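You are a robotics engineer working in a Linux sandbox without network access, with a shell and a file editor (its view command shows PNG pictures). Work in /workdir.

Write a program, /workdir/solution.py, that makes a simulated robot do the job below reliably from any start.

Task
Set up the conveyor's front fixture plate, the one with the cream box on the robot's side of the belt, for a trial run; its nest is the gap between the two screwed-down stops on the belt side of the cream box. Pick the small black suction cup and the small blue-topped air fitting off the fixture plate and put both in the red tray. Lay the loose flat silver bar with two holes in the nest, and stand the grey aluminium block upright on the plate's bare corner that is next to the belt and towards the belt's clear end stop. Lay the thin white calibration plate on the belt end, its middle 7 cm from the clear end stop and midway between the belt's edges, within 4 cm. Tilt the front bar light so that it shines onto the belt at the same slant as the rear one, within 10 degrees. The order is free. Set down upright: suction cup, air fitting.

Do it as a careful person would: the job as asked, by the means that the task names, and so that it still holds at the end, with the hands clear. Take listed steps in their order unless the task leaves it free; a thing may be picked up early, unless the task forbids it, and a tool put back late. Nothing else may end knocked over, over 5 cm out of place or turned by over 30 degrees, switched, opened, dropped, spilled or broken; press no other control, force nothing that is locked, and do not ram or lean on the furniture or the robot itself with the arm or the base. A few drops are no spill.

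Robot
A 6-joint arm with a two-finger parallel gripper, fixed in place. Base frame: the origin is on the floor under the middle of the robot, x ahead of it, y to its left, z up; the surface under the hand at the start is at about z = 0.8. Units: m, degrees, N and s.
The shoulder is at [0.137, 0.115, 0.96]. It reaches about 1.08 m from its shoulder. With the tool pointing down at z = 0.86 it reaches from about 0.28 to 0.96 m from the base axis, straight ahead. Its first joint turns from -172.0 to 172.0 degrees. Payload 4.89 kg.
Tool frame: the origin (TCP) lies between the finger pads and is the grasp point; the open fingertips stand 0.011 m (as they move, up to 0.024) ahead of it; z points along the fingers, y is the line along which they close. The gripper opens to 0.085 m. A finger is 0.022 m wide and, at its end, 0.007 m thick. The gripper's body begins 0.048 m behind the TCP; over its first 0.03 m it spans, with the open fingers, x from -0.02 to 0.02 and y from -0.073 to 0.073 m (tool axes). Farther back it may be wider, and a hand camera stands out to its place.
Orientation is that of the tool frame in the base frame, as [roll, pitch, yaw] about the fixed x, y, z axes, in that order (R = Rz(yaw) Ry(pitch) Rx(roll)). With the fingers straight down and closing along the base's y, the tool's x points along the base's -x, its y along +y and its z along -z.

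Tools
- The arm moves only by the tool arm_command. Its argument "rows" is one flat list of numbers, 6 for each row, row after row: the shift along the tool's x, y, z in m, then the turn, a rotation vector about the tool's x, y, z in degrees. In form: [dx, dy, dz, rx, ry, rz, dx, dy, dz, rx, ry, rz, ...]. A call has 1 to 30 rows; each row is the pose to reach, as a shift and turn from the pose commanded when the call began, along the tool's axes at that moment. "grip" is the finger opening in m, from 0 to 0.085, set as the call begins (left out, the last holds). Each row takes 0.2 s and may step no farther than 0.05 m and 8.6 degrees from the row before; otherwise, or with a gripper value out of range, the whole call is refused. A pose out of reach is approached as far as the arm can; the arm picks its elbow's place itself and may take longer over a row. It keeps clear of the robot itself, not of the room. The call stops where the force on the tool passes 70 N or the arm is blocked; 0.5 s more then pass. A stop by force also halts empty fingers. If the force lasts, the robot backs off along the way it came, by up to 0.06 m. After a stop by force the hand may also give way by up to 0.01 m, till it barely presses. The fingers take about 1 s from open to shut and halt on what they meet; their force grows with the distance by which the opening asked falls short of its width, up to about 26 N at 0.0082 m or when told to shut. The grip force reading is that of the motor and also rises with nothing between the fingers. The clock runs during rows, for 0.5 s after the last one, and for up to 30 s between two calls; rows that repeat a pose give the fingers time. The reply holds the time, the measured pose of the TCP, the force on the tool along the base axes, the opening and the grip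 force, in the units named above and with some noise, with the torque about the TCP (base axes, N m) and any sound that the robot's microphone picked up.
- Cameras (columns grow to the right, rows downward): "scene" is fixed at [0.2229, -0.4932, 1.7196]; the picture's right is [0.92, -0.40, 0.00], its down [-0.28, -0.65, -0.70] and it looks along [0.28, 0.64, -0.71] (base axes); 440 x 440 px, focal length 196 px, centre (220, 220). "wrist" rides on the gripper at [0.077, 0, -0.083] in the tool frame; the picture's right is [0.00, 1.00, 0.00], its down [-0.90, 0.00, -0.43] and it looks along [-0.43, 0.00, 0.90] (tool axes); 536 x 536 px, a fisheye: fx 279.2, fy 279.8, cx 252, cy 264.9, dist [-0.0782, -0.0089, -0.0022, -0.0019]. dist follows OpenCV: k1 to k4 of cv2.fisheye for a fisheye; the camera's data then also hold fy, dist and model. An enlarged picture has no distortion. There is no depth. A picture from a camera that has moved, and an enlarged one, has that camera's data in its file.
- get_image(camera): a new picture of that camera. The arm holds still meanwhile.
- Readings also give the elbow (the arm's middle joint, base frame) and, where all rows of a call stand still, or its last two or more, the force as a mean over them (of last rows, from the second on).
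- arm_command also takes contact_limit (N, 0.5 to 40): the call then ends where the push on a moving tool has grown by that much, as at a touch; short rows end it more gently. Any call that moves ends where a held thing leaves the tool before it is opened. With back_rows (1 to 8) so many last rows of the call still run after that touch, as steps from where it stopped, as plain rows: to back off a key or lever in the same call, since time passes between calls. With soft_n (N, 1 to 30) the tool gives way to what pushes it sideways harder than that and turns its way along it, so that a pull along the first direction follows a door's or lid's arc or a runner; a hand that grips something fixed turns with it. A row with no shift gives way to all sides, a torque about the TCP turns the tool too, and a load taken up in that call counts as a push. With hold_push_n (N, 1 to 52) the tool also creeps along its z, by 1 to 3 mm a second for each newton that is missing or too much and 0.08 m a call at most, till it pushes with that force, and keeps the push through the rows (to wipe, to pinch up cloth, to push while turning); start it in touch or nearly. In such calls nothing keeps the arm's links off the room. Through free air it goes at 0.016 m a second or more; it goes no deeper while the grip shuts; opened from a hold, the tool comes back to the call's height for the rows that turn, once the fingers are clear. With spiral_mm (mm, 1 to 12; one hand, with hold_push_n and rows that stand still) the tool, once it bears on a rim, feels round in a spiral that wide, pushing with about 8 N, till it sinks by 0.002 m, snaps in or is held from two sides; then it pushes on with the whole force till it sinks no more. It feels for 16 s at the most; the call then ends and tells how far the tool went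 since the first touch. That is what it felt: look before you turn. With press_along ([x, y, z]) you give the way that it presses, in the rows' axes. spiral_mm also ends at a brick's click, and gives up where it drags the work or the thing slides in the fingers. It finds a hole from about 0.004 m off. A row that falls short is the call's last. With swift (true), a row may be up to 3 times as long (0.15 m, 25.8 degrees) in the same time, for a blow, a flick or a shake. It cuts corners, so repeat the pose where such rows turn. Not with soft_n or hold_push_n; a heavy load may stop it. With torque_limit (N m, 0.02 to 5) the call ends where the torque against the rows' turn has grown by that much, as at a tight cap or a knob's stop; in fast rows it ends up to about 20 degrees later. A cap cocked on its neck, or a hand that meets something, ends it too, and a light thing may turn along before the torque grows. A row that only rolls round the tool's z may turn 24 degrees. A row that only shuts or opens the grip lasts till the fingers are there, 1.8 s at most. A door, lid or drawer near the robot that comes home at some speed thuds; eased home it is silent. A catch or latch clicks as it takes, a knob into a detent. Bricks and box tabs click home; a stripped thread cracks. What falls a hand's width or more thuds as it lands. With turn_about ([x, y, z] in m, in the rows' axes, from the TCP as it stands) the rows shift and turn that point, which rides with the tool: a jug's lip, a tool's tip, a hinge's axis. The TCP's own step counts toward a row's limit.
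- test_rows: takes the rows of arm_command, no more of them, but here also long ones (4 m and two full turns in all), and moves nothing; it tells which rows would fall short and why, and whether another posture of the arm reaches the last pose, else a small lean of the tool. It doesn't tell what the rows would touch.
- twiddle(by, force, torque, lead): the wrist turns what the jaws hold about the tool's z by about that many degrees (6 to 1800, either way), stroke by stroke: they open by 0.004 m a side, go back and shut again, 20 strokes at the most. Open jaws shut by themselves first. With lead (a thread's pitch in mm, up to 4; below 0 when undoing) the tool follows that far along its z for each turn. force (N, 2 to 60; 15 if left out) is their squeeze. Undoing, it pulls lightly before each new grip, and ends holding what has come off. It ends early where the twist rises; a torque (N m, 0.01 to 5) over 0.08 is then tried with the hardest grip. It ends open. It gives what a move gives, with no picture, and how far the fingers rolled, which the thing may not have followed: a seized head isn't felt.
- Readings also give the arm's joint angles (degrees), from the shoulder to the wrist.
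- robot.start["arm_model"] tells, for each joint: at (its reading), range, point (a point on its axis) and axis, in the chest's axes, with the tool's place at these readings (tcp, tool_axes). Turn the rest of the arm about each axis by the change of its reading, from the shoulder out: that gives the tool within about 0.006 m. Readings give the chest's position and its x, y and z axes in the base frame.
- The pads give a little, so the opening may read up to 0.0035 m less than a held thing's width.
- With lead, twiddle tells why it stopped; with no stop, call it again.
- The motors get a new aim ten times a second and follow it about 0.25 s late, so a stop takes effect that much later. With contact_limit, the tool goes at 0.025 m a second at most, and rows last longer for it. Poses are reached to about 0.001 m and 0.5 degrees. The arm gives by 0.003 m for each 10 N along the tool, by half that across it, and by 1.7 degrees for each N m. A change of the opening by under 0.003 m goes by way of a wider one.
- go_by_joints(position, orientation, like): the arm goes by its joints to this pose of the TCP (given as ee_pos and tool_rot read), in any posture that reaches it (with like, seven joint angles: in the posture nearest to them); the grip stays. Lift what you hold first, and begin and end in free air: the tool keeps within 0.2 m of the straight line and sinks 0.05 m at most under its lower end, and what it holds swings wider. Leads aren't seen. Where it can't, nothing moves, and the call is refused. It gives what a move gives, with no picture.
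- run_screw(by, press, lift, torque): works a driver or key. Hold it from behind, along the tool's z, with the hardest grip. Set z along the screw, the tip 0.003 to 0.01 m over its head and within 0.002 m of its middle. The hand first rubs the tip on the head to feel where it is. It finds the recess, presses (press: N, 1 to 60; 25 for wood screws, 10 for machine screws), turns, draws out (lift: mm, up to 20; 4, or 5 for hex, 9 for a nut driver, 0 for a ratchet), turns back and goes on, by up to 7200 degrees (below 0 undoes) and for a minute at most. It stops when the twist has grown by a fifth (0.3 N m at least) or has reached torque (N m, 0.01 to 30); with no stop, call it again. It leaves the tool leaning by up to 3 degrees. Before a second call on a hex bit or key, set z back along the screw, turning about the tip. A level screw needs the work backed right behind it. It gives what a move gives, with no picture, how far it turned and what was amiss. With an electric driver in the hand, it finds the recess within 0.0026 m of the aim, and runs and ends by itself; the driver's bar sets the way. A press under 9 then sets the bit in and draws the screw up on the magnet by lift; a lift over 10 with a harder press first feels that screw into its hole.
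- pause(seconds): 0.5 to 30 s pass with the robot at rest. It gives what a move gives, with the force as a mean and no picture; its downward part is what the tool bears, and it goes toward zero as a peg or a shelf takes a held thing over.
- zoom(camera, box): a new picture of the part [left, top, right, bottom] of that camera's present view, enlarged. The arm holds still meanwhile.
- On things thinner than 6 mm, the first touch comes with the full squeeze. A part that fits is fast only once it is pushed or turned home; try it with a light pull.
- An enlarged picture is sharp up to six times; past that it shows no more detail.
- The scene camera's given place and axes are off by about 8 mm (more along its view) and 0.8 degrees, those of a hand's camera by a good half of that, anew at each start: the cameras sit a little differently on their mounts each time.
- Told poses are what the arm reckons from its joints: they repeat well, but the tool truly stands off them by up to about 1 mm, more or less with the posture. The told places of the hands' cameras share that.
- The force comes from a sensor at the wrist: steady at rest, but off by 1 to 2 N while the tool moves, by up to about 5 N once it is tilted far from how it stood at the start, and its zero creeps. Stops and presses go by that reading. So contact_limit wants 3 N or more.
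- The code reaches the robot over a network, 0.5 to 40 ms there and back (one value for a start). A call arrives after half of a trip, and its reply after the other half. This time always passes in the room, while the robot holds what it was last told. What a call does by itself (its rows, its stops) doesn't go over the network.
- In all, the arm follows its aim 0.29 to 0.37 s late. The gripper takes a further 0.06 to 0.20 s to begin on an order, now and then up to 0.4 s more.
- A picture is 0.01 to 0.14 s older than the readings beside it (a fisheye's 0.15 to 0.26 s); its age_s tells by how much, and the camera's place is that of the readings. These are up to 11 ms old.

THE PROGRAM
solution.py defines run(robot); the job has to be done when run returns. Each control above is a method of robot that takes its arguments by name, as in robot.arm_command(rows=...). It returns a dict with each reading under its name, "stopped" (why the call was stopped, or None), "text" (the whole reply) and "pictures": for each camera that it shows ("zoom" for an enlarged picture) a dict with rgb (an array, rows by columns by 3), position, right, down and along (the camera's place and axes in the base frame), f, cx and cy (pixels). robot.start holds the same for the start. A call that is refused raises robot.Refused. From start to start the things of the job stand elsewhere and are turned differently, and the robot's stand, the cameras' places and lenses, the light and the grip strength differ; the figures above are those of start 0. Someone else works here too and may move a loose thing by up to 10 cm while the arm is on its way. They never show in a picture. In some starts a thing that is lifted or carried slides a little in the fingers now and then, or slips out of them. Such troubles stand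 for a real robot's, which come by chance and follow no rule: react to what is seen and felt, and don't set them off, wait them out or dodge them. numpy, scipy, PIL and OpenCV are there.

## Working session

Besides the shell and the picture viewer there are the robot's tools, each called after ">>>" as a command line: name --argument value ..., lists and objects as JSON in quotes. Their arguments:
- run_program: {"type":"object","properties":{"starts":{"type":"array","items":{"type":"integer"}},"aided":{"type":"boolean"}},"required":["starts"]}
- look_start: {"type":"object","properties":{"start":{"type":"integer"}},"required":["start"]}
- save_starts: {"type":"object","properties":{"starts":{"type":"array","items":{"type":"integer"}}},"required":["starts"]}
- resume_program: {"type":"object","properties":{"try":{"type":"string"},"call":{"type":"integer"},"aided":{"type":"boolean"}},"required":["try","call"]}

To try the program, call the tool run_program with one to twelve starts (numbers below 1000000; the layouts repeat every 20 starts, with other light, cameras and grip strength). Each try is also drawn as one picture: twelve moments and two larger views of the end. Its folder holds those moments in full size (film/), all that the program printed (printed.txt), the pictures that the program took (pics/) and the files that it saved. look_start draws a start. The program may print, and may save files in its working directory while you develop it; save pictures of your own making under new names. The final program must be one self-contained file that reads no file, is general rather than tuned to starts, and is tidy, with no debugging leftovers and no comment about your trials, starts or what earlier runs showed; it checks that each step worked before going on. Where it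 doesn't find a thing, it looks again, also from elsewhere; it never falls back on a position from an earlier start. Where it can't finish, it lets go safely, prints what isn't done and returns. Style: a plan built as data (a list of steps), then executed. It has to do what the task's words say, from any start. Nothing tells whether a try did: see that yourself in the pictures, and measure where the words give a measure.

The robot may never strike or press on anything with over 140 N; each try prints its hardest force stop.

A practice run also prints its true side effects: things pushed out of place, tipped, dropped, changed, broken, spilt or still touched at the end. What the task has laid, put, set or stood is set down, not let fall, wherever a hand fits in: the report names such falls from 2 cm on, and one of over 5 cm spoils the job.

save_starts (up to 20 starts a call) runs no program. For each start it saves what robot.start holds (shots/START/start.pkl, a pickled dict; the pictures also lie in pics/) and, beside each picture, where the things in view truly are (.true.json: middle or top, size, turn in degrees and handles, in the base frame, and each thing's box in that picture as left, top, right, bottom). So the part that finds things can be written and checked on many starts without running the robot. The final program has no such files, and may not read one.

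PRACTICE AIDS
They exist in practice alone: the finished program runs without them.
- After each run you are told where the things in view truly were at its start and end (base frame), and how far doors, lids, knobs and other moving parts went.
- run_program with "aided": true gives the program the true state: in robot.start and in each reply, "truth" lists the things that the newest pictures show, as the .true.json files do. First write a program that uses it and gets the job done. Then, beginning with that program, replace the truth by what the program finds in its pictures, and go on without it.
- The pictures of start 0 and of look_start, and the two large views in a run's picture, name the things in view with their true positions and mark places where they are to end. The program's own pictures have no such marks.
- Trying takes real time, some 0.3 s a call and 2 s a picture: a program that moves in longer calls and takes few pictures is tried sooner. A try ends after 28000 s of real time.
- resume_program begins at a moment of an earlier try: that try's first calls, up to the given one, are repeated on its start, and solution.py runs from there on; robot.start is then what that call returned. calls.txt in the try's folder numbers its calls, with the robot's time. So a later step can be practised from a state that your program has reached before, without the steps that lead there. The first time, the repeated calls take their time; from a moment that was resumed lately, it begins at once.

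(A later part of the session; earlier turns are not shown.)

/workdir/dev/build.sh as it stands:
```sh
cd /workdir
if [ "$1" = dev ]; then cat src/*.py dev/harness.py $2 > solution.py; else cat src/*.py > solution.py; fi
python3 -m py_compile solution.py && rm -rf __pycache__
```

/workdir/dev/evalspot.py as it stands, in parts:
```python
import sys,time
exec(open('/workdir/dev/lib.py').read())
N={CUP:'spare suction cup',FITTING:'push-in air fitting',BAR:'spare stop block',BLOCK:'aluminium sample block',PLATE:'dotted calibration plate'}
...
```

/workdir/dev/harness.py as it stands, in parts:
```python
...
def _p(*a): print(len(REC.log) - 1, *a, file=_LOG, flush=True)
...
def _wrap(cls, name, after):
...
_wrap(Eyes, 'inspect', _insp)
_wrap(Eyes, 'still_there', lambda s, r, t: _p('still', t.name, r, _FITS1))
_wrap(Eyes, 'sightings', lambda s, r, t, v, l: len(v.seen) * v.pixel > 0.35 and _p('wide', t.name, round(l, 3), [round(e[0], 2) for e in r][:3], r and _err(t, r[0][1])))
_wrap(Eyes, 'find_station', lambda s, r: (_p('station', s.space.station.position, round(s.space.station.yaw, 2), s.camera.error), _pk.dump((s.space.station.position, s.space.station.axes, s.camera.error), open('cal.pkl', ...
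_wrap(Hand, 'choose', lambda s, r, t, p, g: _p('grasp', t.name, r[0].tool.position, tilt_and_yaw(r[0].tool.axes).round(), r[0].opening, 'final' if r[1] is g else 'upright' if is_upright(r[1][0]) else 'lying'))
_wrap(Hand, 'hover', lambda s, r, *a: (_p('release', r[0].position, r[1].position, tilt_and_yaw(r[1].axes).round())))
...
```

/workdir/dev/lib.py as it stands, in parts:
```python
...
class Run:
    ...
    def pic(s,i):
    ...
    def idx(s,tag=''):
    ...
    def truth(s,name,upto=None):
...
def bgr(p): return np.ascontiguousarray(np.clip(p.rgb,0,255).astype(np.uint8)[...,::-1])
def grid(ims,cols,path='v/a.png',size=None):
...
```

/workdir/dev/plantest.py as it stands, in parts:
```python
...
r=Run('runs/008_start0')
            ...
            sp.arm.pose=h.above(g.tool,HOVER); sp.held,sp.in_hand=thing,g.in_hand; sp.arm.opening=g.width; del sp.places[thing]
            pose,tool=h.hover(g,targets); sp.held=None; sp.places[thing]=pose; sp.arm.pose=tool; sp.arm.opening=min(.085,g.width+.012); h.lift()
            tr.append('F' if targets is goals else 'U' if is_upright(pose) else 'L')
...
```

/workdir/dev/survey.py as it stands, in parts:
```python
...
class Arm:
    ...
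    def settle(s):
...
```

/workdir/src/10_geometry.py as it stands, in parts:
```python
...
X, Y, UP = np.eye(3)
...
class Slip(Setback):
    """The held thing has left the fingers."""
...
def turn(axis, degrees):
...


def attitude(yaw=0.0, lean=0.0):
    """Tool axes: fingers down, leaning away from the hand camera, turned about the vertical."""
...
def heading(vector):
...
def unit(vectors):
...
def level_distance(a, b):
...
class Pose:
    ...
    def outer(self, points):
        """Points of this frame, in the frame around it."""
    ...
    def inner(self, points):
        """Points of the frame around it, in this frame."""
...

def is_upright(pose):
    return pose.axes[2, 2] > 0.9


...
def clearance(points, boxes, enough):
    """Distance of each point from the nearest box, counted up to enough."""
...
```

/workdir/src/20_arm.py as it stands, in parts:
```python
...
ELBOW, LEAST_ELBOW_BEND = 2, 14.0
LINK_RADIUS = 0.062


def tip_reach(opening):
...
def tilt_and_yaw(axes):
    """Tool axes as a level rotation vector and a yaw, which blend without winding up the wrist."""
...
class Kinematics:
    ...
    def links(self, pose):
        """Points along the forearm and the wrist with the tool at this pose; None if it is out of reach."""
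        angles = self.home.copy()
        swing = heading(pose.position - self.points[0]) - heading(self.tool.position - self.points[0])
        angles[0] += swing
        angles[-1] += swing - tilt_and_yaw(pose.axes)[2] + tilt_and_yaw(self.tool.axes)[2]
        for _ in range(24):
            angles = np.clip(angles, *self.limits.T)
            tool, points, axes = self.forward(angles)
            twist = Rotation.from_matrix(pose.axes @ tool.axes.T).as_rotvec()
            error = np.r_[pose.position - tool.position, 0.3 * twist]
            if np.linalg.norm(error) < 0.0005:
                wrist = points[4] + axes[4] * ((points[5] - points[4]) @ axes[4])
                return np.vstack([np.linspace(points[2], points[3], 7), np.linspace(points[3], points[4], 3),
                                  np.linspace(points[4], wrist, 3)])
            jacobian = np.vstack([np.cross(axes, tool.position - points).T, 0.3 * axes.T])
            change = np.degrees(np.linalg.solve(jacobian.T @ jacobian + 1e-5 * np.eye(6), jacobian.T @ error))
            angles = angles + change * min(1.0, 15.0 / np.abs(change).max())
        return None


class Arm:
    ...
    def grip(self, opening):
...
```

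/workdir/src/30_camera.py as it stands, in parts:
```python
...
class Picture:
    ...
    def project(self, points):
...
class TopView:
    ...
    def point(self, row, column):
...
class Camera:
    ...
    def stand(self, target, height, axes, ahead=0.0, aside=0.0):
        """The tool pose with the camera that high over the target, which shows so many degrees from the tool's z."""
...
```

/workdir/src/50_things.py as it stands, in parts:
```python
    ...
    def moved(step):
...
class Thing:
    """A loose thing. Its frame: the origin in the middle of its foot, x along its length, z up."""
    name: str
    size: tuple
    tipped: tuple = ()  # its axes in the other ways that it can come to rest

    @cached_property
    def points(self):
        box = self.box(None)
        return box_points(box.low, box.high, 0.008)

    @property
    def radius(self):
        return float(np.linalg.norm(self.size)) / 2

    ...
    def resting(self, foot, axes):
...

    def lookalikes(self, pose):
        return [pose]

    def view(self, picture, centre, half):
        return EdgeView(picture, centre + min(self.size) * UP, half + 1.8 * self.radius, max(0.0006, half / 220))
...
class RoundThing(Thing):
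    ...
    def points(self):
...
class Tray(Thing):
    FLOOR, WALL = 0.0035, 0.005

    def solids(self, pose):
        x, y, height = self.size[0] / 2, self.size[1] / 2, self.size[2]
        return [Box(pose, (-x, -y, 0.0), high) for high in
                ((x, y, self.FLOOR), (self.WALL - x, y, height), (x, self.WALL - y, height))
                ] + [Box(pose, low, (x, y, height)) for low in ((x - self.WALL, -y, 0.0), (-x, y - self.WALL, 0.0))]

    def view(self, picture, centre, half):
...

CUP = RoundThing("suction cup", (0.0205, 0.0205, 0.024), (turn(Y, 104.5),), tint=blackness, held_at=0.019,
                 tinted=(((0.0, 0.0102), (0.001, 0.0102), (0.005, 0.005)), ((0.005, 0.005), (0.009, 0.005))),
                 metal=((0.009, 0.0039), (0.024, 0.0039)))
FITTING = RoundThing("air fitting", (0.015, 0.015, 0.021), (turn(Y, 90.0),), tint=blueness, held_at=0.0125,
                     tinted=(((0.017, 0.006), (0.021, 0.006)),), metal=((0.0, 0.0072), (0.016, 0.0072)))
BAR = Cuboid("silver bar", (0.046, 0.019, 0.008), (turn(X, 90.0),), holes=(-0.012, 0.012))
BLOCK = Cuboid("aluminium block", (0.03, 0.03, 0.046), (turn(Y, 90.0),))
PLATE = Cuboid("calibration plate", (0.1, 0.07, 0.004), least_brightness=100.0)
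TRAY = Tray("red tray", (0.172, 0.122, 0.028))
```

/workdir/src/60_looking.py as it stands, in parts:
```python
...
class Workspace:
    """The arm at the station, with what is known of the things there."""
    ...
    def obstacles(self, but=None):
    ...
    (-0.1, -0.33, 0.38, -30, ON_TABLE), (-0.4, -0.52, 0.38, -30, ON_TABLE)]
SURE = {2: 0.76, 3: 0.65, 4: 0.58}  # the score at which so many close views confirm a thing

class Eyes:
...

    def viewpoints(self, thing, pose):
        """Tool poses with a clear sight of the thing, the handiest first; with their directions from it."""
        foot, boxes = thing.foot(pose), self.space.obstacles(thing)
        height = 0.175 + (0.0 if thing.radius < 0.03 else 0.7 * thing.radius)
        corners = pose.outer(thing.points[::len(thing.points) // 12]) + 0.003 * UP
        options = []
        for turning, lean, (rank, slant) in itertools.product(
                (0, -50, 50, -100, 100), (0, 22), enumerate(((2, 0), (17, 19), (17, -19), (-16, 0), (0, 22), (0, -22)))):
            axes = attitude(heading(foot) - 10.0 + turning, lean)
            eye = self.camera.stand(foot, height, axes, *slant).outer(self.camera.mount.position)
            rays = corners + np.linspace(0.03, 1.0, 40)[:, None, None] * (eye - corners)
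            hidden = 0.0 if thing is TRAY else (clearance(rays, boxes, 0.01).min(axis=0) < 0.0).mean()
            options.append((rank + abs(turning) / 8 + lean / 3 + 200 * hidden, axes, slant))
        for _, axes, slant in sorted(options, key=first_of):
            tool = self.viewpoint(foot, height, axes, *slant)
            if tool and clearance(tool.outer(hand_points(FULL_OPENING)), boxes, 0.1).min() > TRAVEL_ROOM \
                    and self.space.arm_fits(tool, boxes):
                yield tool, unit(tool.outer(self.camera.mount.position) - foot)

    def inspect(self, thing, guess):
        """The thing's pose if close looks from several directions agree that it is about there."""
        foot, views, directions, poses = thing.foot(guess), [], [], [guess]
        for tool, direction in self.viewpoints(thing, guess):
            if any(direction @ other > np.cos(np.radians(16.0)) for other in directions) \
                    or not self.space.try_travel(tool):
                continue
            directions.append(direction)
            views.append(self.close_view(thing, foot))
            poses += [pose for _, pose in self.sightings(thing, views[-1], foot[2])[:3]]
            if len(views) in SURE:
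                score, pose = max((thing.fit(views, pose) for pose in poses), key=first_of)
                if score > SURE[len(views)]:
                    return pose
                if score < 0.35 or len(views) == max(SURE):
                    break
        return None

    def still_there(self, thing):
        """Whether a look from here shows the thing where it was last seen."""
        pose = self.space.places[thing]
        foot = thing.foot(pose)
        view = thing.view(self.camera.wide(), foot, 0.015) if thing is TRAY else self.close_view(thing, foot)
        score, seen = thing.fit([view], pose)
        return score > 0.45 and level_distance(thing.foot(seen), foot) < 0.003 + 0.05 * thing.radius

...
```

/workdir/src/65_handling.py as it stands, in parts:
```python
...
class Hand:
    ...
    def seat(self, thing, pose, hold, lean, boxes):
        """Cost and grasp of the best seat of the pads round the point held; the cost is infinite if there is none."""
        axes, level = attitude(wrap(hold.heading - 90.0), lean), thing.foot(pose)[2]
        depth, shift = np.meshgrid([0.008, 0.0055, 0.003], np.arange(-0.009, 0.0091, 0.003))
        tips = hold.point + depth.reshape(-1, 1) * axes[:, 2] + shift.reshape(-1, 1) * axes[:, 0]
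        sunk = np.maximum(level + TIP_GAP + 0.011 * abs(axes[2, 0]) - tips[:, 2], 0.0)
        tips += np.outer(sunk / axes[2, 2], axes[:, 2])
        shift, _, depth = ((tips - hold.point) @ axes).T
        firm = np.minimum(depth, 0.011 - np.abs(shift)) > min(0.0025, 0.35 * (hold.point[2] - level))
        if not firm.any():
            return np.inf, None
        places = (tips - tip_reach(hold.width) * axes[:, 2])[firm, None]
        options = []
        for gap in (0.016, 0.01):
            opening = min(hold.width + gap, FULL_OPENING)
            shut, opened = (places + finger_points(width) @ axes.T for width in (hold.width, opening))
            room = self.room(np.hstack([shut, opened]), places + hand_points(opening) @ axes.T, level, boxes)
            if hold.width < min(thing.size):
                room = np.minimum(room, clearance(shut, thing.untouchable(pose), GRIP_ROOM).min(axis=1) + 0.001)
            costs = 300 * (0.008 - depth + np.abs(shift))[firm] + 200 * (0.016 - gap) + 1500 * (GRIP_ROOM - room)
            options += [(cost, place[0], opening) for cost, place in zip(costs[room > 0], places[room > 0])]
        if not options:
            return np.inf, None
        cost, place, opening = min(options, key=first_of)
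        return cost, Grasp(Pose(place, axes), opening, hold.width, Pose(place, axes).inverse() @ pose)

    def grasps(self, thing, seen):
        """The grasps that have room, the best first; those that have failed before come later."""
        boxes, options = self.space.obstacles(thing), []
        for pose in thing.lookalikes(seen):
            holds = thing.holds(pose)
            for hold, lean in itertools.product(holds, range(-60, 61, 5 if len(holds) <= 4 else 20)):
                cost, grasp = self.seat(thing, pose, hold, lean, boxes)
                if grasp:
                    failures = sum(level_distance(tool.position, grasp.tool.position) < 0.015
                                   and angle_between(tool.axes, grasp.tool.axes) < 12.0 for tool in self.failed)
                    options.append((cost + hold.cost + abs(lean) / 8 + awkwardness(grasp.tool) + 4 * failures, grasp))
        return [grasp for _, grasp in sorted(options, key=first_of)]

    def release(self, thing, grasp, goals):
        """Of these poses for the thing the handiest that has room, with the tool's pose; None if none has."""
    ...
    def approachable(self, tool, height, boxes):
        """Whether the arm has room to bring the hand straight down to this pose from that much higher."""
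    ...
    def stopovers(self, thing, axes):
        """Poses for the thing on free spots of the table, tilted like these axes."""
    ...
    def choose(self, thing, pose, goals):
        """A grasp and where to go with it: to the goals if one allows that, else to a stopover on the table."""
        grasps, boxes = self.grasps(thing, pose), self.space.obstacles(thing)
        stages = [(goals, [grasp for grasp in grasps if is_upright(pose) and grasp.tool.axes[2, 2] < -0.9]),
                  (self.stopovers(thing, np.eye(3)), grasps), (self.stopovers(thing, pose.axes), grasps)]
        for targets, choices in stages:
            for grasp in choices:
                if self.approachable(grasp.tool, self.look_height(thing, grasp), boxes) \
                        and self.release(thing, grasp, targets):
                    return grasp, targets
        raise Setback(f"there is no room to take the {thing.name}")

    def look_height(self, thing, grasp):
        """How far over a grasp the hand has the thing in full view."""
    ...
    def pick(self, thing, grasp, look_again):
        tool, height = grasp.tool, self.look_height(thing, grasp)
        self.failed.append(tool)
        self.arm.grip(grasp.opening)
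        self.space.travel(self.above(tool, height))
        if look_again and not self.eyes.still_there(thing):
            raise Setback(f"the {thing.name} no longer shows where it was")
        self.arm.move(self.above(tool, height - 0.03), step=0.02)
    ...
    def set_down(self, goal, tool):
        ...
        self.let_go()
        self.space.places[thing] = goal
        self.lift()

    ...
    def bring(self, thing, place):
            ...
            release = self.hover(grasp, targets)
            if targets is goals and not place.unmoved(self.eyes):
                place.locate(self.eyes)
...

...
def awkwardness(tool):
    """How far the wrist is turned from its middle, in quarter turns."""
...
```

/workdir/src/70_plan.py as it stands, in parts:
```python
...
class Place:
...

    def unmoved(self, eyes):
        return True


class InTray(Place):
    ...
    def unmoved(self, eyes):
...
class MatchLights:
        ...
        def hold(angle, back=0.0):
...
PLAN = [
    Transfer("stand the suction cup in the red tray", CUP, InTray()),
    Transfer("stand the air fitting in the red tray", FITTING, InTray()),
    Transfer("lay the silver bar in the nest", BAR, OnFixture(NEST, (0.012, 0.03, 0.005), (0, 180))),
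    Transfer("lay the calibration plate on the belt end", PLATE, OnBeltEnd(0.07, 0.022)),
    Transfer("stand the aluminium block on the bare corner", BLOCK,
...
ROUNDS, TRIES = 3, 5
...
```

```bash
cd /workdir && cat > dev/ed.py <<'E'
def ed(f,*pairs):
    import glob
    p=glob.glob(f'/workdir/src/{f}*')[0] if not f.endswith('.py') else f
    s=open(p).read()
    for a,b in zip(pairs[::2],pairs[1::2]):
        assert s.count(a)==1,(s.count(a),a)
        s=s.replace(a,b)
    open(p,'w').write(s)
E
cat > /tmp/e.py <<'E'
exec(open('/workdir/dev/ed.py').read())
ed('20',
'LINK_RADIUS = 0.062\n','LINK_RADIUS = 0.062\nMOST_YAW = 172.0\n',
'''        angles = self.home.copy()
        swing''','''        angles, yaw = self.home.copy(), tilt_and_yaw(pose.axes)[2]
        if abs(yaw) > MOST_YAW:
            return None
        swing''',
'swing - tilt_and_yaw(pose.axes)[2] + tilt','swing - yaw + tilt')
ed('50','FLOOR, WALL = 0.0035, 0.005','FLOOR, WALL = 0.0035, 0.007','(0.172, 0.122, 0.028)','(0.179, 0.129, 0.028)',
'''    tipped: tuple = ()  # its axes in the other ways that it can come to rest
''','''    tipped: tuple = ()  # its axes in the other ways that it can come to rest
    settles: float = 0.0  # the tilt from which it safely settles on its foot
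''',
'''    def lookalikes(self, pose):
        return [pose]

    def view''','''    def righted(self, axes):
        """These axes of it, turned upright as far as it takes for it to settle."""
        excess = np.degrees(np.arccos(np.clip(axes[2, 2], -1.0, 1.0))) - self.settles
        return turn(unit(np.cross(axes[:, 2], UP)), max(excess, 0.0)) @ axes

    def lookalikes(self, pose):
        return [pose]

    def view''',
'(turn(Y, 104.5),), tint','(turn(Y, 104.5),), 22.0, tint',
'(0.015, 0.015, 0.021), (turn(Y, 90.0),), tint','(0.015, 0.015, 0.021), (turn(Y, 90.0),), 8.0, tint',
'(turn(X, 90.0),), holes','(turn(X, 90.0),), 45.0, holes',
'(0.03, 0.03, 0.046), (turn(Y, 90.0),))','(0.03, 0.03, 0.046), (turn(Y, 90.0),), 8.0)')
ed('60',
'''    def viewpoints(self, thing, pose):
''','''    def hidden(self, thing, pose, eye):
        """The share of the thing that other things hide from that point."""
        corners = pose.outer(thing.points[::len(thing.points) // 12]) + 0.003 * UP
        rays = corners + np.linspace(0.03, 1.0, 40)[:, None, None] * (eye - corners)
        return 0.0 if thing is TRAY else (clearance(rays, self.space.obstacles(thing), 0.01).min(axis=0) < 0.0).mean()

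    def viewpoints(self, thing, pose):
''',
'''        corners = pose.outer(thing.points[::len(thing.points) // 12]) + 0.003 * UP
        options = []
        for turning, lean, (rank, slant) in itertools.product(
                (0, -50, 50, -100, 100), (0, 22), enumerate(((2, 0), (17, 19), (17, -19), (-16, 0), (0, 22), (0, -22)))):
            axes = attitude(heading(foot) - 10.0 + turning, lean)
            eye = self.camera.stand(foot, height, axes, *slant).outer(self.camera.mount.position)
            rays = corners + np.linspace(0.03, 1.0, 40)[:, None, None] * (eye - corners)
            hidden = 0.0 if thing is TRAY else (clearance(rays, boxes, 0.01).min(axis=0) < 0.0).mean()
            options.append((rank + abs(turning) / 8 + lean / 3 + 200 * hidden, axes, slant))
''','''        options = []
        for turning, lean, (rank, slant) in itertools.product((0, -50, 50, -100, 100), (0, 22), enumerate(SLANTS)):
            axes = attitude(heading(foot) - 10.0 + turning, lean)
            eye = self.camera.stand(foot, height, axes, *slant).outer(self.camera.mount.position)
            options.append((rank + abs(turning) / 8 + lean / 3 + 200 * self.hidden(thing, pose, eye), axes, slant))
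''',
'SURE = {2','SLANTS = [(2, 0), (17, 19), (17, -19), (-16, 0), (0, 22), (0, -22), (24, 0), (20, 38), (20, -38)]\nSURE = {2',
'''        for tool, direction in self.viewpoints(thing, guess):
''','''        for tool, direction in itertools.islice(self.viewpoints(thing, guess), 20):
''',
'''    def still_there(self, thing):
        """Whether a look from here shows the thing where it was last seen."""
        pose = self.space.places[thing]
        foot = thing.foot(pose)
''','''    def moved(self, thing):
        """Whether a look from here shows that the thing is no longer where it was last seen."""
        pose = self.space.places[thing]
        foot = thing.foot(pose)
        if self.hidden(thing, pose, self.arm.pose.outer(self.camera.mount.position)) > 0.05:
            return False
''',
'return score > 0.45 and level_distance(thing.foot(seen), foot) < 0.003 + 0.05 * thing.radius',
'return score < 0.45 or level_distance(thing.foot(seen), foot) > 0.003 + 0.05 * thing.radius')
ed('65','look_again and not self.eyes.still_there(thing)','look_again and self.eyes.moved(thing)',
'targets is goals and not place.unmoved(self.eyes)','targets is goals and place.moved(self.eyes)',
'''        grasps, boxes = self.grasps(thing, pose), self.space.obstacles(thing)
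        stages = [(goals, [grasp for grasp in grasps if is_upright(pose) and grasp.tool.axes[2, 2] < -0.9]),
                  (self.stopovers(thing, np.eye(3)), grasps), (self.stopovers(thing, pose.axes), grasps)]
        for targets, choices in stages:
            for grasp in choices:
                if self.approachable(grasp.tool, self.look_height(thing, grasp), boxes) \\
                        and self.release(thing, grasp, targets):
                    return grasp, targets
''','''        def straight_there(grasp):
            return goals if is_upright(pose) and grasp.tool.axes[2, 2] < -0.9 else []

        def stood_up(grasp):
            return self.stopovers(thing, thing.righted((grasp.tool @ grasp.in_hand).axes))

        def laid_crosswise(_):
            return [stopover for stopover in self.stopovers(thing, pose.axes) if abs(stopover.axes[0, 2]) < 0.3]

        boxes = self.space.obstacles(thing)
        for purpose, grasp in itertools.product((straight_there, stood_up, laid_crosswise), self.grasps(thing, pose)):
            targets = self.approachable(grasp.tool, self.look_height(thing, grasp), boxes) and purpose(grasp)
            if targets and self.release(thing, grasp, targets):
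                return grasp, targets
''')
ed('70','''    def unmoved(self, eyes):
        return True''','''    def moved(self, eyes):
        return False''','''    def unmoved(self, eyes):
        return eyes.still_there(TRAY)''','''    def moved(self, eyes):
        return eyes.moved(TRAY)''')
ed('/workdir/dev/harness.py',"_wrap(Eyes, 'still_there', lambda s, r, t: _p('still'","_wrap(Eyes, 'moved', lambda s, r, t: _p('moved'")
E
python3 /tmp/e.py && (timeout 500 python3 dev/plantest.py 1 25 table > /tmp/t1 2>&1 & timeout 500 python3 dev/plantest.py 2 25 top > /tmp/t2 2>&1; wait; cat /tmp/t1 /tmp/t2)
```

```text
FAIL silver bar st[ 0.74  -0.142] [-0.248 -0.029 -0.25 ] tip 99 ['20', 'L', '0', 'L', '0', 'L', '0', 'L'] hops 5
FAIL silver bar st[ 0.74  -0.142] [-0.438 -0.145 -0.25 ] tip -42 ['20', 'L', '0', 'L', '0', 'L', '0', 'L'] hops 5
table ['0F', '20U0F', '0F', '0F', '0F', '20U0F', '0F', '10U0F', '15U0F', '0F', '0F', '0F', 'x', '0F', '15U0F', '0F', '5F', 'x', '10U0F', '15U0F', '0F', '0F', '0F', '10U0F', '0L20U0F']
top ['0F', '0L20U0F', '0L20U0F', '0F', '10U0F', '10U0F', '0F', '0F', '0F', '0L20U0F', '0U0F', '0F', '0L15U0F', '0F', '20U0F', '0F', '20U0F', '0F', '0L20U0F', '0F', '15U0F', '20U0F', '0F', '0F', '0F']
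```

```bash
cd /workdir && (timeout 500 python3 dev/plantest.py 3 25 wall > /tmp/t1 2>&1 & timeout 500 python3 dev/plantest.py 4 25 tray > /tmp/t2 2>&1; wait; cat /tmp/t1 /tmp/t2)
```

```text
FAIL suction cup st[ 0.74  -0.142] [-0.145 -0.167 -0.25 ] tip 34 [] there is no room to take the suction cup 1
FAIL suction cup st[ 0.74  -0.142] [-0.115  0.073 -0.25 ] tip -28 [] there is no room to take the suction cup 1
FAIL silver bar st[ 0.74  -0.042] [-0.187  0.093 -0.25 ] tip 164 ['20', 'L', '0', 'L', '0', 'L', '0', 'L'] hops 4
FAIL aluminium block st[ 0.74  -0.042] [-0.153 -0.068 -0.25 ] tip -44 [] there is no room to take the aluminium block 1
FAIL aluminium block st[ 0.74  -0.142] [-0.154 -0.144 -0.25 ] tip -38 [] there is no room to take the aluminium block 1
FAIL air fitting st[0.79  0.008] [-0.165  0.108 -0.25 ] tip -130 [] there is no room to take the air fitting 1
FAIL aluminium block st[0.79  0.008] [-0.161  0.044 -0.25 ] up -69 ['45', 'go'] there is no free way to a place 1
FAIL aluminium block st[ 0.74  -0.042] [-0.127  0.012 -0.25 ] up -61 [] there is no room to take the aluminium block 1
FAIL calibration plate st[0.79  0.008] [-0.15   0.194 -0.25 ] up 67 [] there is no room to take the calibration plate 0
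FAIL air fitting st[ 0.74  -0.142] [-0.118 -0.063 -0.25 ] tip -21 [] there is no room to take the air fitting 1
wall ['x', '20U0F', '25F', '30L20U0F', '35L10U0F', 'x', '10U0F', '35L10U0F', '0F', '20U0F', '45U0F', 'x', '10U0F', '25F', '20U0F', 'x', '25U0F', 'x', '0F', 'x', '0F', 'x', 'x', 'x', 'x']
FAIL air fitting st[ 0.74  -0.042] [-0.327  0.436 -0.247] tip -78 [] there is no room to take the air fitting 1
FAIL suction cup st[0.79  0.008] [-0.306  0.197 -0.247] tip -64 [] there is no room to take the suction cup 1
tray ['0F', '15U0F', '0L20U0F', '0L15U0F', '15U0F', '0L20U0F', '20U0F', '45U0F', '0F', '0F', 'x', '20U0F', '0F', 'x', '20U0F', '20U0F', '0F', '0F', '0L15U0F', '25U0F', '0F', '10L15U0F', '0F', '0L15U0F', '0F']
```

```bash
cd /workdir && cat > /tmp/e.py <<'E'
exec(open('/workdir/dev/ed.py').read())
ed('10','''def is_upright(pose):
''','''def tilt_of(vector):
    return float(np.degrees(np.arccos(np.clip(vector[2], -1.0, 1.0))))


def righting(axes, left=0.0):
    """The rotation that brings these axes upright but for so many degrees."""
    return turn(unit(np.cross(axes[:, 2], UP)), max(tilt_of(axes[:, 2]) - left, 0.0))


def is_upright(pose):
''')
ed('50','''    def righted(self, axes):
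        """These axes of it, turned upright as far as it takes for it to settle."""
        excess = np.degrees(np.arccos(np.clip(axes[2, 2], -1.0, 1.0))) - self.settles
        return turn(unit(np.cross(axes[:, 2], UP)), max(excess, 0.0)) @ axes
''','''    def settled(self, pose):
        """How it comes to rest when it is let go at this pose."""
        if tilt_of(pose.axes[:, 2]) > self.settles + 1.0:
            return pose
        return self.resting(self.foot(pose), righting(pose.axes) @ pose.axes)
''')
ed('65','''            return self.stopovers(thing, thing.righted((grasp.tool @ grasp.in_hand).axes))
''','''            axes = (grasp.tool @ grasp.in_hand).axes
            return self.stopovers(thing, righting(axes, thing.settles) @ axes)
''',
'self.space.places[thing] = goal','self.space.places[thing] = thing.settled(goal)',
'''                    options.append((cost + hold.cost + abs(lean) / 8 + awkwardness(grasp.tool) + 4 * failures, grasp))
''','''                    lean = max(abs(lean), tilt_of(righting(pose.axes, thing.settles) @ -grasp.tool.axes[:, 2]))
                    options.append((cost + hold.cost + lean / 8 + awkwardness(grasp.tool) + 4 * failures, grasp))
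''')
ed('/workdir/dev/plantest.py',"sp.held=None; sp.places[thing]=pose;","sp.held=None; pose=sp.places[thing]=thing.settled(pose);")
ed('/workdir/dev/harness.py',"is_upright(r[1][0])","is_upright(t.settled(r[1][0]))")
E
python3 /tmp/e.py; cat > dev/stress.py <<'E'

# ======== dev stress: lets things fall on the way
_rng = None; _drops = {}
_follow = Arm.follow; _init = Workspace.__init__
def _ws(self, robot):
    global _SP, _rng
    _init(self, robot); _SP = self; _rng = np.random.default_rng(int(robot.start['pictures']['wrist']['rgb'].astype(float).sum()))
Workspace.__init__ = _ws
def _dropping(self, poses, **o):
    t = _SP.held
    if t and not o and len(poses) > 16 and _drops.get(t, 0) < 2 and _rng.random() < (0.9, 0.3)[_drops.get(t, 0)]:
        _drops[t] = _drops.get(t, 0) + 1
        k = int(_rng.integers(0, len(poses) - 3))
        if k: _follow(self, poses[:k])
        at = _SP.station.inner(self.pose.position)
        _follow(self, poses[k:k + 6], grip=min(0.085, self.opening + 0.03)); self.grip(0.0)
        _p('DROP', t.name, at)
        raise Slip('dropped')
    return _follow(self, poses, **o)
Arm.follow = _dropping
PLAN.pop(); ROUNDS = 1
_print = print
def print(*a, **k):
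    if k or str(a[0]).startswith(('Not done', '# cpu', 'Stopped')): _print(*a, **k)
    else: _p('MSG', *a)
E
timeout 300 python3 dev/plantest.py 1 25 table; sh dev/build.sh dev dev/stress.py
```

```text
table ['0F', '45U0F', '0F', '0F', '0F', '45U0F', '0F', '40U0F', '15U0F', '0F', '0F', '0F', '20U0F', '0F', '15U0F', '0F', '5F', '20U0F', '40U0F', '15U0F', '0F', '0F', '0F', '40U0F', '0L45U0F']
```

>>> run_program --starts '[45,54,46,47]' --aided true

```text
start 45: the program ran to its end; ended at 696 s after 403 calls; force stops 0; side effects: station block tipped; picture: runs/013_start45/film.png
truly, at the start (base frame, m): reject tray top [0.27, 0.188, 0.802], turned 115.0 degrees; push-in air fitting middle [0.706, -0.245, 1.06], turned 154.0 degrees; aluminium sample block middle [0.392, -0.064, 0.823], turned 67.0 degrees; front fixture plate corner top [0.73, -0.262, 1.05], turned -90.0 degrees; front bar light middle [0.806, 0.257, 1.113], turned to 5.0 degrees (shut 0.0, open 75.0); spare stop block middle [0.371, -0.167, 0.804], turned -67.0 degrees; front fixture nest top [0.74, -0.142, 1.052], turned -90.0 degrees; dotted calibration plate middle [0.288, -0.249, 0.802], turned -91.0 degrees; belt end top [0.886, -0.305, 1.017], turned -90.0 degrees
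truly, at the end (base frame, m): spare suction cup middle [0.257, 0.214, 0.816], turned -71.0 degrees; reject tray top [0.27, 0.188, 0.802], turned 115.0 degrees; push-in air fitting middle [0.283, 0.161, 0.814], turned 75.0 degrees; aluminium sample block middle [0.735, -0.264, 1.073], turned 0.0 degrees; front fixture plate corner top [0.73, -0.262, 1.05], turned -90.0 degrees; front bar light middle [0.806, 0.257, 1.113], turned to 5.0 degrees (shut 0.0, open 75.0); front fixture nest top [0.74, -0.142, 1.052], turned -90.0 degrees; dotted calibration plate middle [0.885, -0.296, 1.019], turned -90.0 degrees; belt end top [0.886, -0.305, 1.017], turned -90.0 degrees
truly, parts that move: front bar light turns from 0 (shut) to 75 (open) degrees: 5 at the start, 5 to 5 on the way, 5 at the end; front fixture plate slides from 0 (shut) to 932 (open) mm: 0 at the start, 0 to 0 on the way, 0 at the end; front drag chain bend slides from 0 (shut) to 468 (open) mm: 0 at the start, 0 to 0 on the way, 0 at the end; rear board pusher slides from 0 (shut) to 92 (open) mm: 0 at the start, 0 to 0 on the way, 0 at the end; rear fixture plate slides from 0 (shut) to 932 (open) mm: 0 at the start, 0 to 0 on the way, 0 at the end; main switch turns from 0 (shut) to 90 (open) degrees: 90 at the start, 90 to 90 on the way, 90 at the end; belt start button slides from 0 (shut) to 3 (open) mm: -0 at the start, -0 to -0 on the way, -0 at the end; belt stop button slides from 0 (shut) to 3 (open) mm: -0 at the start, -0 to -0 on the way, -0 at the end
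# cpu 56.9 pictures 152

start 54: the program ran to its end; ended at 934 s after 511 calls; force stops 0; side effects: block tipped; block was dropped, not set down; fitting was dropped, not set down; picture: runs/013_start54/film.png
truly, at the start (base frame, m): reject tray top [0.332, 0.097, 0.802], turned -11.0 degrees; push-in air fitting middle [0.762, -0.288, 1.06], turned 101.0 degrees; aluminium sample block middle [0.376, -0.047, 0.823], turned -6.0 degrees; front fixture plate corner top [0.73, -0.262, 1.05], turned -90.0 degrees; front bar light middle [0.806, 0.257, 1.113], turned to 5.0 degrees (shut 0.0, open 75.0); spare stop block middle [0.361, -0.185, 0.804], turned 93.0 degrees; front fixture nest top [0.74, -0.142, 1.052], turned -90.0 degrees; dotted calibration plate middle [0.275, -0.3, 0.802], turned -90.0 degrees; belt end top [0.886, -0.305, 1.017], turned -90.0 degrees; front fixture plate middle [0.69, -0.151, 1.0], slid to 0.0 (shut 0.0, open 0.932)
truly, at the end (base frame, m): spare suction cup middle [0.361, 0.089, 0.816], turned 160.0 degrees; reject tray top [0.332, 0.097, 0.802], turned -11.0 degrees; push-in air fitting middle [0.303, 0.101, 0.814], turned -141.0 degrees; aluminium sample block middle [0.736, -0.264, 1.073], turned 0.0 degrees; front fixture plate corner top [0.73, -0.262, 1.05], turned -90.0 degrees; front bar light middle [0.806, 0.257, 1.113], turned to 5.0 degrees (shut 0.0, open 75.0); front fixture nest top [0.74, -0.142, 1.052], turned -90.0 degrees; dotted calibration plate middle [0.884, -0.297, 1.019], turned 90.0 degrees; belt end top [0.886, -0.305, 1.017], turned -90.0 degrees; front fixture plate middle [0.69, -0.151, 1.0], slid to 0.0 (shut 0.0, open 0.932)
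truly, parts that move: front bar light turns from 0 (shut) to 75 (open) degrees: 5 at the start, 5 to 5 on the way, 5 at the end; front fixture plate slides from 0 (shut) to 932 (open) mm: 0 at the start, 0 to 0 on the way, 0 at the end; front drag chain bend slides from 0 (shut) to 468 (open) mm: 0 at the start, 0 to 0 on the way, 0 at the end; rear board pusher slides from 0 (shut) to 92 (open) mm: 0 at the start, 0 to 0 on the way, 0 at the end; rear fixture plate slides from 0 (shut) to 932 (open) mm: 0 at the start, 0 to 0 on the way, 0 at the end; main switch turns from 0 (shut) to 90 (open) degrees: 90 at the start, 90 to 90 on the way, 90 at the end; belt start button slides from 0 (shut) to 3 (open) mm: -0 at the start, -0 to -0 on the way, -0 at the end; rear bar light turns from 0 (shut) to 75 (open) degrees: 42 at the start, 42 to 42 on the way, 42 at the end
# cpu 75.2 pictures 188

start 46: the program ran to its end; ended at 862 s after 516 calls; force stops 0; side effects: block was dropped, not set down; fitting was dropped, not set down; station block was dropped, not set down; picture: runs/013_start46/film.png
truly, at the start (base frame, m): reject tray top [0.284, 0.328, 0.802], turned -163.0 degrees; push-in air fitting middle [0.709, -0.132, 1.06], turned 128.0 degrees; aluminium sample block middle [0.431, 0.005, 0.823], turned -111.0 degrees; front fixture plate corner top [0.73, -0.162, 1.05], turned -90.0 degrees; front bar light middle [0.806, 0.357, 1.113], turned to 5.0 degrees (shut 0.0, open 75.0); spare stop block middle [0.308, -0.123, 0.804], turned 92.0 degrees; front fixture nest top [0.74, -0.042, 1.052], turned -90.0 degrees; dotted calibration plate middle [0.275, -0.2, 0.802], turned -90.0 degrees; belt end top [0.886, -0.205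, 1.017], turned -90.0 degrees
truly, at the end (base frame, m): spare suction cup middle [0.313, 0.335, 0.816], turned 93.0 degrees; reject tray top [0.284, 0.328, 0.802], turned -163.0 degrees; push-in air fitting middle [0.256, 0.317, 0.814], turned -34.0 degrees; aluminium sample block middle [0.736, -0.164, 1.073], turned -90.0 degrees; front fixture plate corner top [0.73, -0.162, 1.05], turned -90.0 degrees; front bar light middle [0.806, 0.357, 1.113], turned to 5.0 degrees (shut 0.0, open 75.0); front fixture nest top [0.74, -0.042, 1.052], turned -90.0 degrees; dotted calibration plate middle [0.884, -0.196, 1.019], turned -90.0 degrees; belt end top [0.886, -0.205, 1.017], turned -90.0 degrees
truly, parts that move: front bar light turns from 0 (shut) to 75 (open) degrees: 5 at the start, 5 to 5 on the way, 5 at the end; front fixture plate slides from 0 (shut) to 932 (open) mm: 0 at the start, 0 to 0 on the way, 0 at the end; front drag chain bend slides from 0 (shut) to 468 (open) mm: 0 at the start, 0 to 0 on the way, 0 at the end; rear board pusher slides from 0 (shut) to 92 (open) mm: 0 at the start, 0 to 0 on the way, 0 at the end; rear fixture plate slides from 0 (shut) to 932 (open) mm: 0 at the start, 0 to 0 on the way, 0 at the end; main switch turns from 0 (shut) to 90 (open) degrees: 90 at the start, 90 to 90 on the way, 90 at the end; belt start button slides from 0 (shut) to 3 (open) mm: -0 at the start, -0 to -0 on the way, -0 at the end; rear bar light turns from 0 (shut) to 75 (open) degrees: 42 at the start, 42 to 42 on the way, 42 at the end
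# cpu 77.5 pictures 203

start 47: the program ran to its end; ended at 661 s after 376 calls; force stops 0; side effects: station block tipped; picture: runs/013_start47/film.png
truly, at the start (base frame, m): reject tray top [0.345, 0.215, 0.802], turned 113.0 degrees; push-in air fitting middle [0.72, -0.18, 1.06], turned -28.0 degrees; aluminium sample block middle [0.41, -0.005, 0.823], turned 155.0 degrees; front fixture plate corner top [0.73, -0.212, 1.05], turned -90.0 degrees; front bar light middle [0.806, 0.307, 1.113], turned to 5.0 degrees (shut 0.0, open 75.0); spare stop block middle [0.374, -0.144, 0.804], turned 5.0 degrees; front fixture nest top [0.74, -0.092, 1.052], turned -90.0 degrees; dotted calibration plate middle [0.337, -0.256, 0.802], turned -179.0 degrees; belt end top [0.886, -0.255, 1.017], turned -90.0 degrees
truly, at the end (base frame, m): 
truly, parts that move: front bar light turns from 0 (shut) to 75 (open) degrees: 5 at the start, 5 to 5 on the way, 5 at the end; front fixture plate slides from 0 (shut) to 932 (open) mm: 0 at the start, 0 to 0 on the way, 0 at the end; front drag chain bend slides from 0 (shut) to 468 (open) mm: 0 at the start, 0 to 0 on the way, 0 at the end; rear board pusher slides from 0 (shut) to 92 (open) mm: 0 at the start, 0 to 0 on the way, 0 at the end; rear fixture plate slides from 0 (shut) to 932 (open) mm: 0 at the start, 0 to 0 on the way, 0 at the end; rear drag chain bend slides from 0 (shut) to 468 (open) mm: 0 at the start, 0 to 0 on the way, 0 at the end; front board pusher slides from 0 (shut) to 92 (open) mm: 0 at the start, 0 to 0 on the way, 0 at the end; main switch turns from 0 (shut) to 90 (open) degrees: 90 at the start, 90 to 90 on the way, 90 at the end
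# cpu 52.0 pictures 142
```

```bash
cd /workdir; cat > dev/brief.sh <<'E'
# brief event list of runs
for d in "$@"; do echo "== $d"; grep -E "DROP|MSG|STOP|NONE|tipped|upright|lying|reach|moved.*True|tilt [0-9]{2,3}$" $d/dev.txt | grep -v wide | sed -e 's/aluminium //;s/suction //;s/calibration //;s/silver //;s/air //;s/inspect/i/;s/To [a-z ]*: //' | cut -c1-${W:-150}; done
E
sh dev/brief.sh runs/013*
```

```text
== runs/013_start45
30 i cup [0.72, 0.74] [ 0.7554 -0.0927  1.0523] up yaw -4 err [ 0.4 -2.7] tilt 11
68 i cup [0.74, 0.76] [ 0.7552 -0.0915  1.0523] up yaw 7 err [ 0.2 -1.5] tilt 11
80 DROP cup [-0.39    0.2188 -0.155 ]
80 MSG dropped.
92 i cup [0.91] [0.3616 0.0807 0.8003] tipped -13 yaw 167 err [ 0.6 -0.3] tilt 104
92 grasp cup [0.3776 0.0769 0.8265] [  9.  39. -13.] 0.0238 upright
158 DROP fitting [-0.2705 -0.1049  0.0562]
158 MSG dropped.
170 i fitting [0.88] [ 0.4618 -0.2436  0.8003] tipped 171 yaw 171 err [ 0.8 -0.6] tilt 90
170 grasp fitting [ 0.4492 -0.2416  0.8267] [ -7. -44.  -9.] 0.0304 upright
232 DROP bar [-0.2697  0.0005 -0.0525]
232 MSG dropped.
282 DROP plate [-0.453  -0.1093 -0.1939]
282 MSG dropped.
326 DROP block [-0.0615 -0.1238  0.0786]
326 MSG dropped.
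336 i block [0.92] [ 0.7388 -0.2604  1.0503] tipped 5 yaw 5 err [-0.2  0.6] tilt 90
336 grasp block [ 0.7311 -0.261   1.083 ] [  1. -10.   5.] 0.046 upright
355 i block [0.89] [ 0.4318 -0.0912  0.8003] up yaw 6 err [ 0.8 -0.2] tilt 180
374 i block [0.94] [ 0.7356 -0.2642  1.0503] up yaw 0 err [ 0.6 -0.2] tilt 180
378 i block [0.93] [ 0.7354 -0.2642  1.0503] up yaw 0 err [ 0.4 -0.2] tilt 180
== runs/013_start46
76 DROP cup [-0.299   0.1253 -0.1397]
76 MSG dropped.
88 i cup [0.91] [0.424  0.0728 0.7996] tipped -135 yaw 45 err [-0.   0.8] tilt 104
88 grasp cup [0.424  0.0728 0.8241] [  0.  -0. -45.] 0.04 lying
111 i cup [0.86] [0.4707 0.0888 0.7996] tipped -104 yaw 76 err [-0.3  0.8] tilt 104
111 grasp cup [0.4676 0.0767 0.8264] [15. -4. 76.] 0.0238 upright
145 DROP cup [-0.2691  0.1349 -0.1641]
145 MSG dropped.
199 DROP fitting [-0.2698 -0.1015 -0.0727]
199 MSG dropped.
211 i fitting [0.87] [ 0.4763 -0.116   0.7996] tipped 77 yaw 77 err [0.3 1. ] tilt 90
211 grasp fitting [ 0.4789 -0.1044  0.8252] [ -44.   10. -103.] 0.0304 upright
246 DROP fitting [-0.4251  0.3005 -0.1684]
246 MSG dropped.
260 i fitting [0.89] [0.3901 0.2265 0.7996] tipped -144 yaw -144 err [0.1 0.5] tilt 90
260 grasp fitting [0.3826 0.2211 0.8268] [ 12. -16.  36.] 0.0304 upright
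322 DROP bar [-0.2611 -0.0586  0.0894]
322 MSG dropped.
332 i bar [0.06] NONE at [ 0.6854 -0.1071  1.0901] tipped -90 yaw -0 err [194.4  -9.1] tilt 0
336 i bar [-0.0] NONE at [ 0.6853 -0.1071  1.0901] tipped -90 yaw -0 err [194.3  -9.1] tilt 0
346 i bar [0.22] NONE at [ 0.7122 -0.0849  1.0901] tipped 0 yaw 90 err [221.2  13.1] tilt 0
350 i bar [0.29] NONE at [ 0.7494 -0.0821  1.0496] tipped -90 yaw 0 err [258.4  15.9] tilt 0
354 i bar [0.33] NONE at [ 0.7494 -0.0821  1.0496] tipped -90 yaw 0 err [258.4  15.9] tilt 0
364 i bar [0.32] NONE at [0.7502 0.0145 1.0496] tipped -90 yaw 0 err [259.2 112.5] tilt 0
368 i bar [0.06] NONE at [0.6959 0.022  1.0901] tipped -90 yaw -0 err [204.9 120. ] tilt 0
415 DROP plate [-0.3533 -0.1387 -0.1714]
415 MSG dropped.
458 DROP block [-0.2697 -0.1226 -0.0345]
458 MSG dropped.
== runs/013_start47
75 DROP cup [-0.2704 -0.0324 -0.1402]
75 MSG dropped.
129 DROP fitting [-0.0207 -0.0953  0.0765]
129 MSG dropped.
141 i fitting [0.86] [ 0.7095 -0.2254  1.0494] tipped 76 yaw 76 err [ 0.5 -1.4] tilt 90
141 grasp fitting [ 0.7119 -0.2156  1.0766] [ -29.    7. -104.] 0.0304 upright
204 DROP bar [-0.3398 -0.0384 -0.1654]
204 MSG dropped.
252 DROP plate [-0.3687 -0.1542 -0.1709]
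252 MSG dropped.
295 DROP block [-0.27   -0.1232 -0.1471]
295 MSG dropped.
307 i block [0.65, 0.65, 0.69] [ 0.4987 -0.163   0.7994] tipped 94 yaw 94 err [-0.3 -1. ] tilt 90
307 grasp block [ 0.4998 -0.1775  0.8263] [ 40.   3. -86.] 0.046 upright
326 i block [0.84] [ 0.4304 -0.0408  0.7994] up yaw 35 err [ 0.4 -0.8] tilt 180
345 i block [0.86] [ 0.7352 -0.2154  1.0494] up yaw 1 err [ 0.2 -0.4] tilt 180
349 i block [0.88] [ 0.7351 -0.2154  1.0494] up yaw 1 err [ 0.1 -0.4] tilt 180
== runs/013_start54
70 DROP cup [-0.0952  0.038   0.1028]
70 MSG dropped.
99 i cup [0.71, 0.76] [ 0.6645 -0.0934  1.0904] tipped -44 yaw 136 err [-0.5  0.6] tilt 104
99 grasp cup [ 0.6735 -0.1021  1.1172] [ 10.  11. 136.] 0.0238 upright
135 DROP cup [-0.2788 -0.0116 -0.1471]
135 MSG dropped.
154 MSG the fingers missed the suction cup.
163 i cup [-0.18] NONE at [ 0.4499 -0.1306  0.7999] up yaw -2 err [-21.1  69.4] tilt 0
212 DROP fitting [-0.2695 -0.1252  0.009 ]
212 MSG dropped.
224 i fitting [0.87] [ 0.4737 -0.2454  0.7999] tipped 78 yaw 78 err [-1.3 -0.4] tilt 90
224 grasp fitting [ 0.4762 -0.2338  0.8255] [ -44.    9. -102.] 0.0304 upright
236 DROP fitting [-0.2642 -0.0862 -0.1888]
236 MSG dropped.
250 i fitting [0.88] [ 0.4748 -0.2469  0.7999] tipped 90 yaw 90 err [-1.2 -0.9] tilt 90
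250 grasp fitting [ 0.4747 -0.235   0.8255] [-45.  -0. -90.] 0.0304 upright
312 DROP bar [-0.2696  0.0002  0.0822]
312 MSG dropped.
337 DROP bar [-0.2705  0.0005 -0.0529]
337 MSG dropped.
345 i bar [0.86] [ 0.4634 -0.1213  0.7999] up yaw 22 err [-1.6 -0.3] tilt 180
367 i bar [0.75, 0.73] [ 0.7429 -0.1415  1.0499] up yaw 0 err [-1.1  0.5] tilt 180
381 MSG the fingers missed the calibration plate.
397 DROP plate [-0.4401 -0.1574 -0.167 ]
397 MSG dropped.
413 MSG the fingers missed the calibration plate.
454 DROP block [-0.0922 -0.123   0.0783]
454 MSG dropped.
494 i bar [0.79] [ 0.7428 -0.1412  1.0499] up yaw 0 err [-1.2  0.8] tilt 180
```

```bash
cd /workdir && cat > /tmp/a.py <<'E'
exec(open('dev/lib.py').read())
ims=[]
def add(r,name,ii,rad):
    for i in ii:
        p=r.pic(i); T=r.truth(name,i); c=np.array(T['centre']); q=p.project(c); h=int(p.data['f']*rad/np.linalg.norm(c-p.camera.position))
        im=cv2.getRectSubPix(bgr(p),(2*h,2*h),tuple(map(float,q))); im=cv2.resize(im,(320,320),interpolation=cv2.INTER_CUBIC)
        cv2.putText(im,f"{i} tilt {T['tilt']}",(4,14),0,.5,(0,255,0)); ims.append(im)
r=Run('runs/013_start45'); z=[i for i in r.idx() if r.log[i][0]=='zoom']
add(r,'aluminium sample block',[i for i in z if 312<=i<=324][:4]+[i for i in z if 333<=i<=346][:4]+[i for i in z if 353<=i<=364][:4],0.034)
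r=Run('runs/013_start54'); z=[i for i in r.idx() if r.log[i][0]=='zoom']
add(r,'spare stop block',[i for i in z if 320<=i<=335][-2:]+[i for i in z if 346<=i<=356][:2],0.028)
grid(ims,4)
E
python3 /tmp/a.py; ls runs/013_start46; grep -n -i "thud\|sound" runs/013_start4[56]/dev.txt | cut -c1-160
```

```text
cal.pkl
calls.txt
dev.txt
film
film.png
log.pkl
pics
printed.txt
solution.py
runs/013_start45/dev.txt:59:157 heard: thud
runs/013_start46/dev.txt:79:198 heard: thud
runs/013_start46/dev.txt:133:321 heard: thud
runs/013_start46/dev.txt:189:457 heard: thud
```

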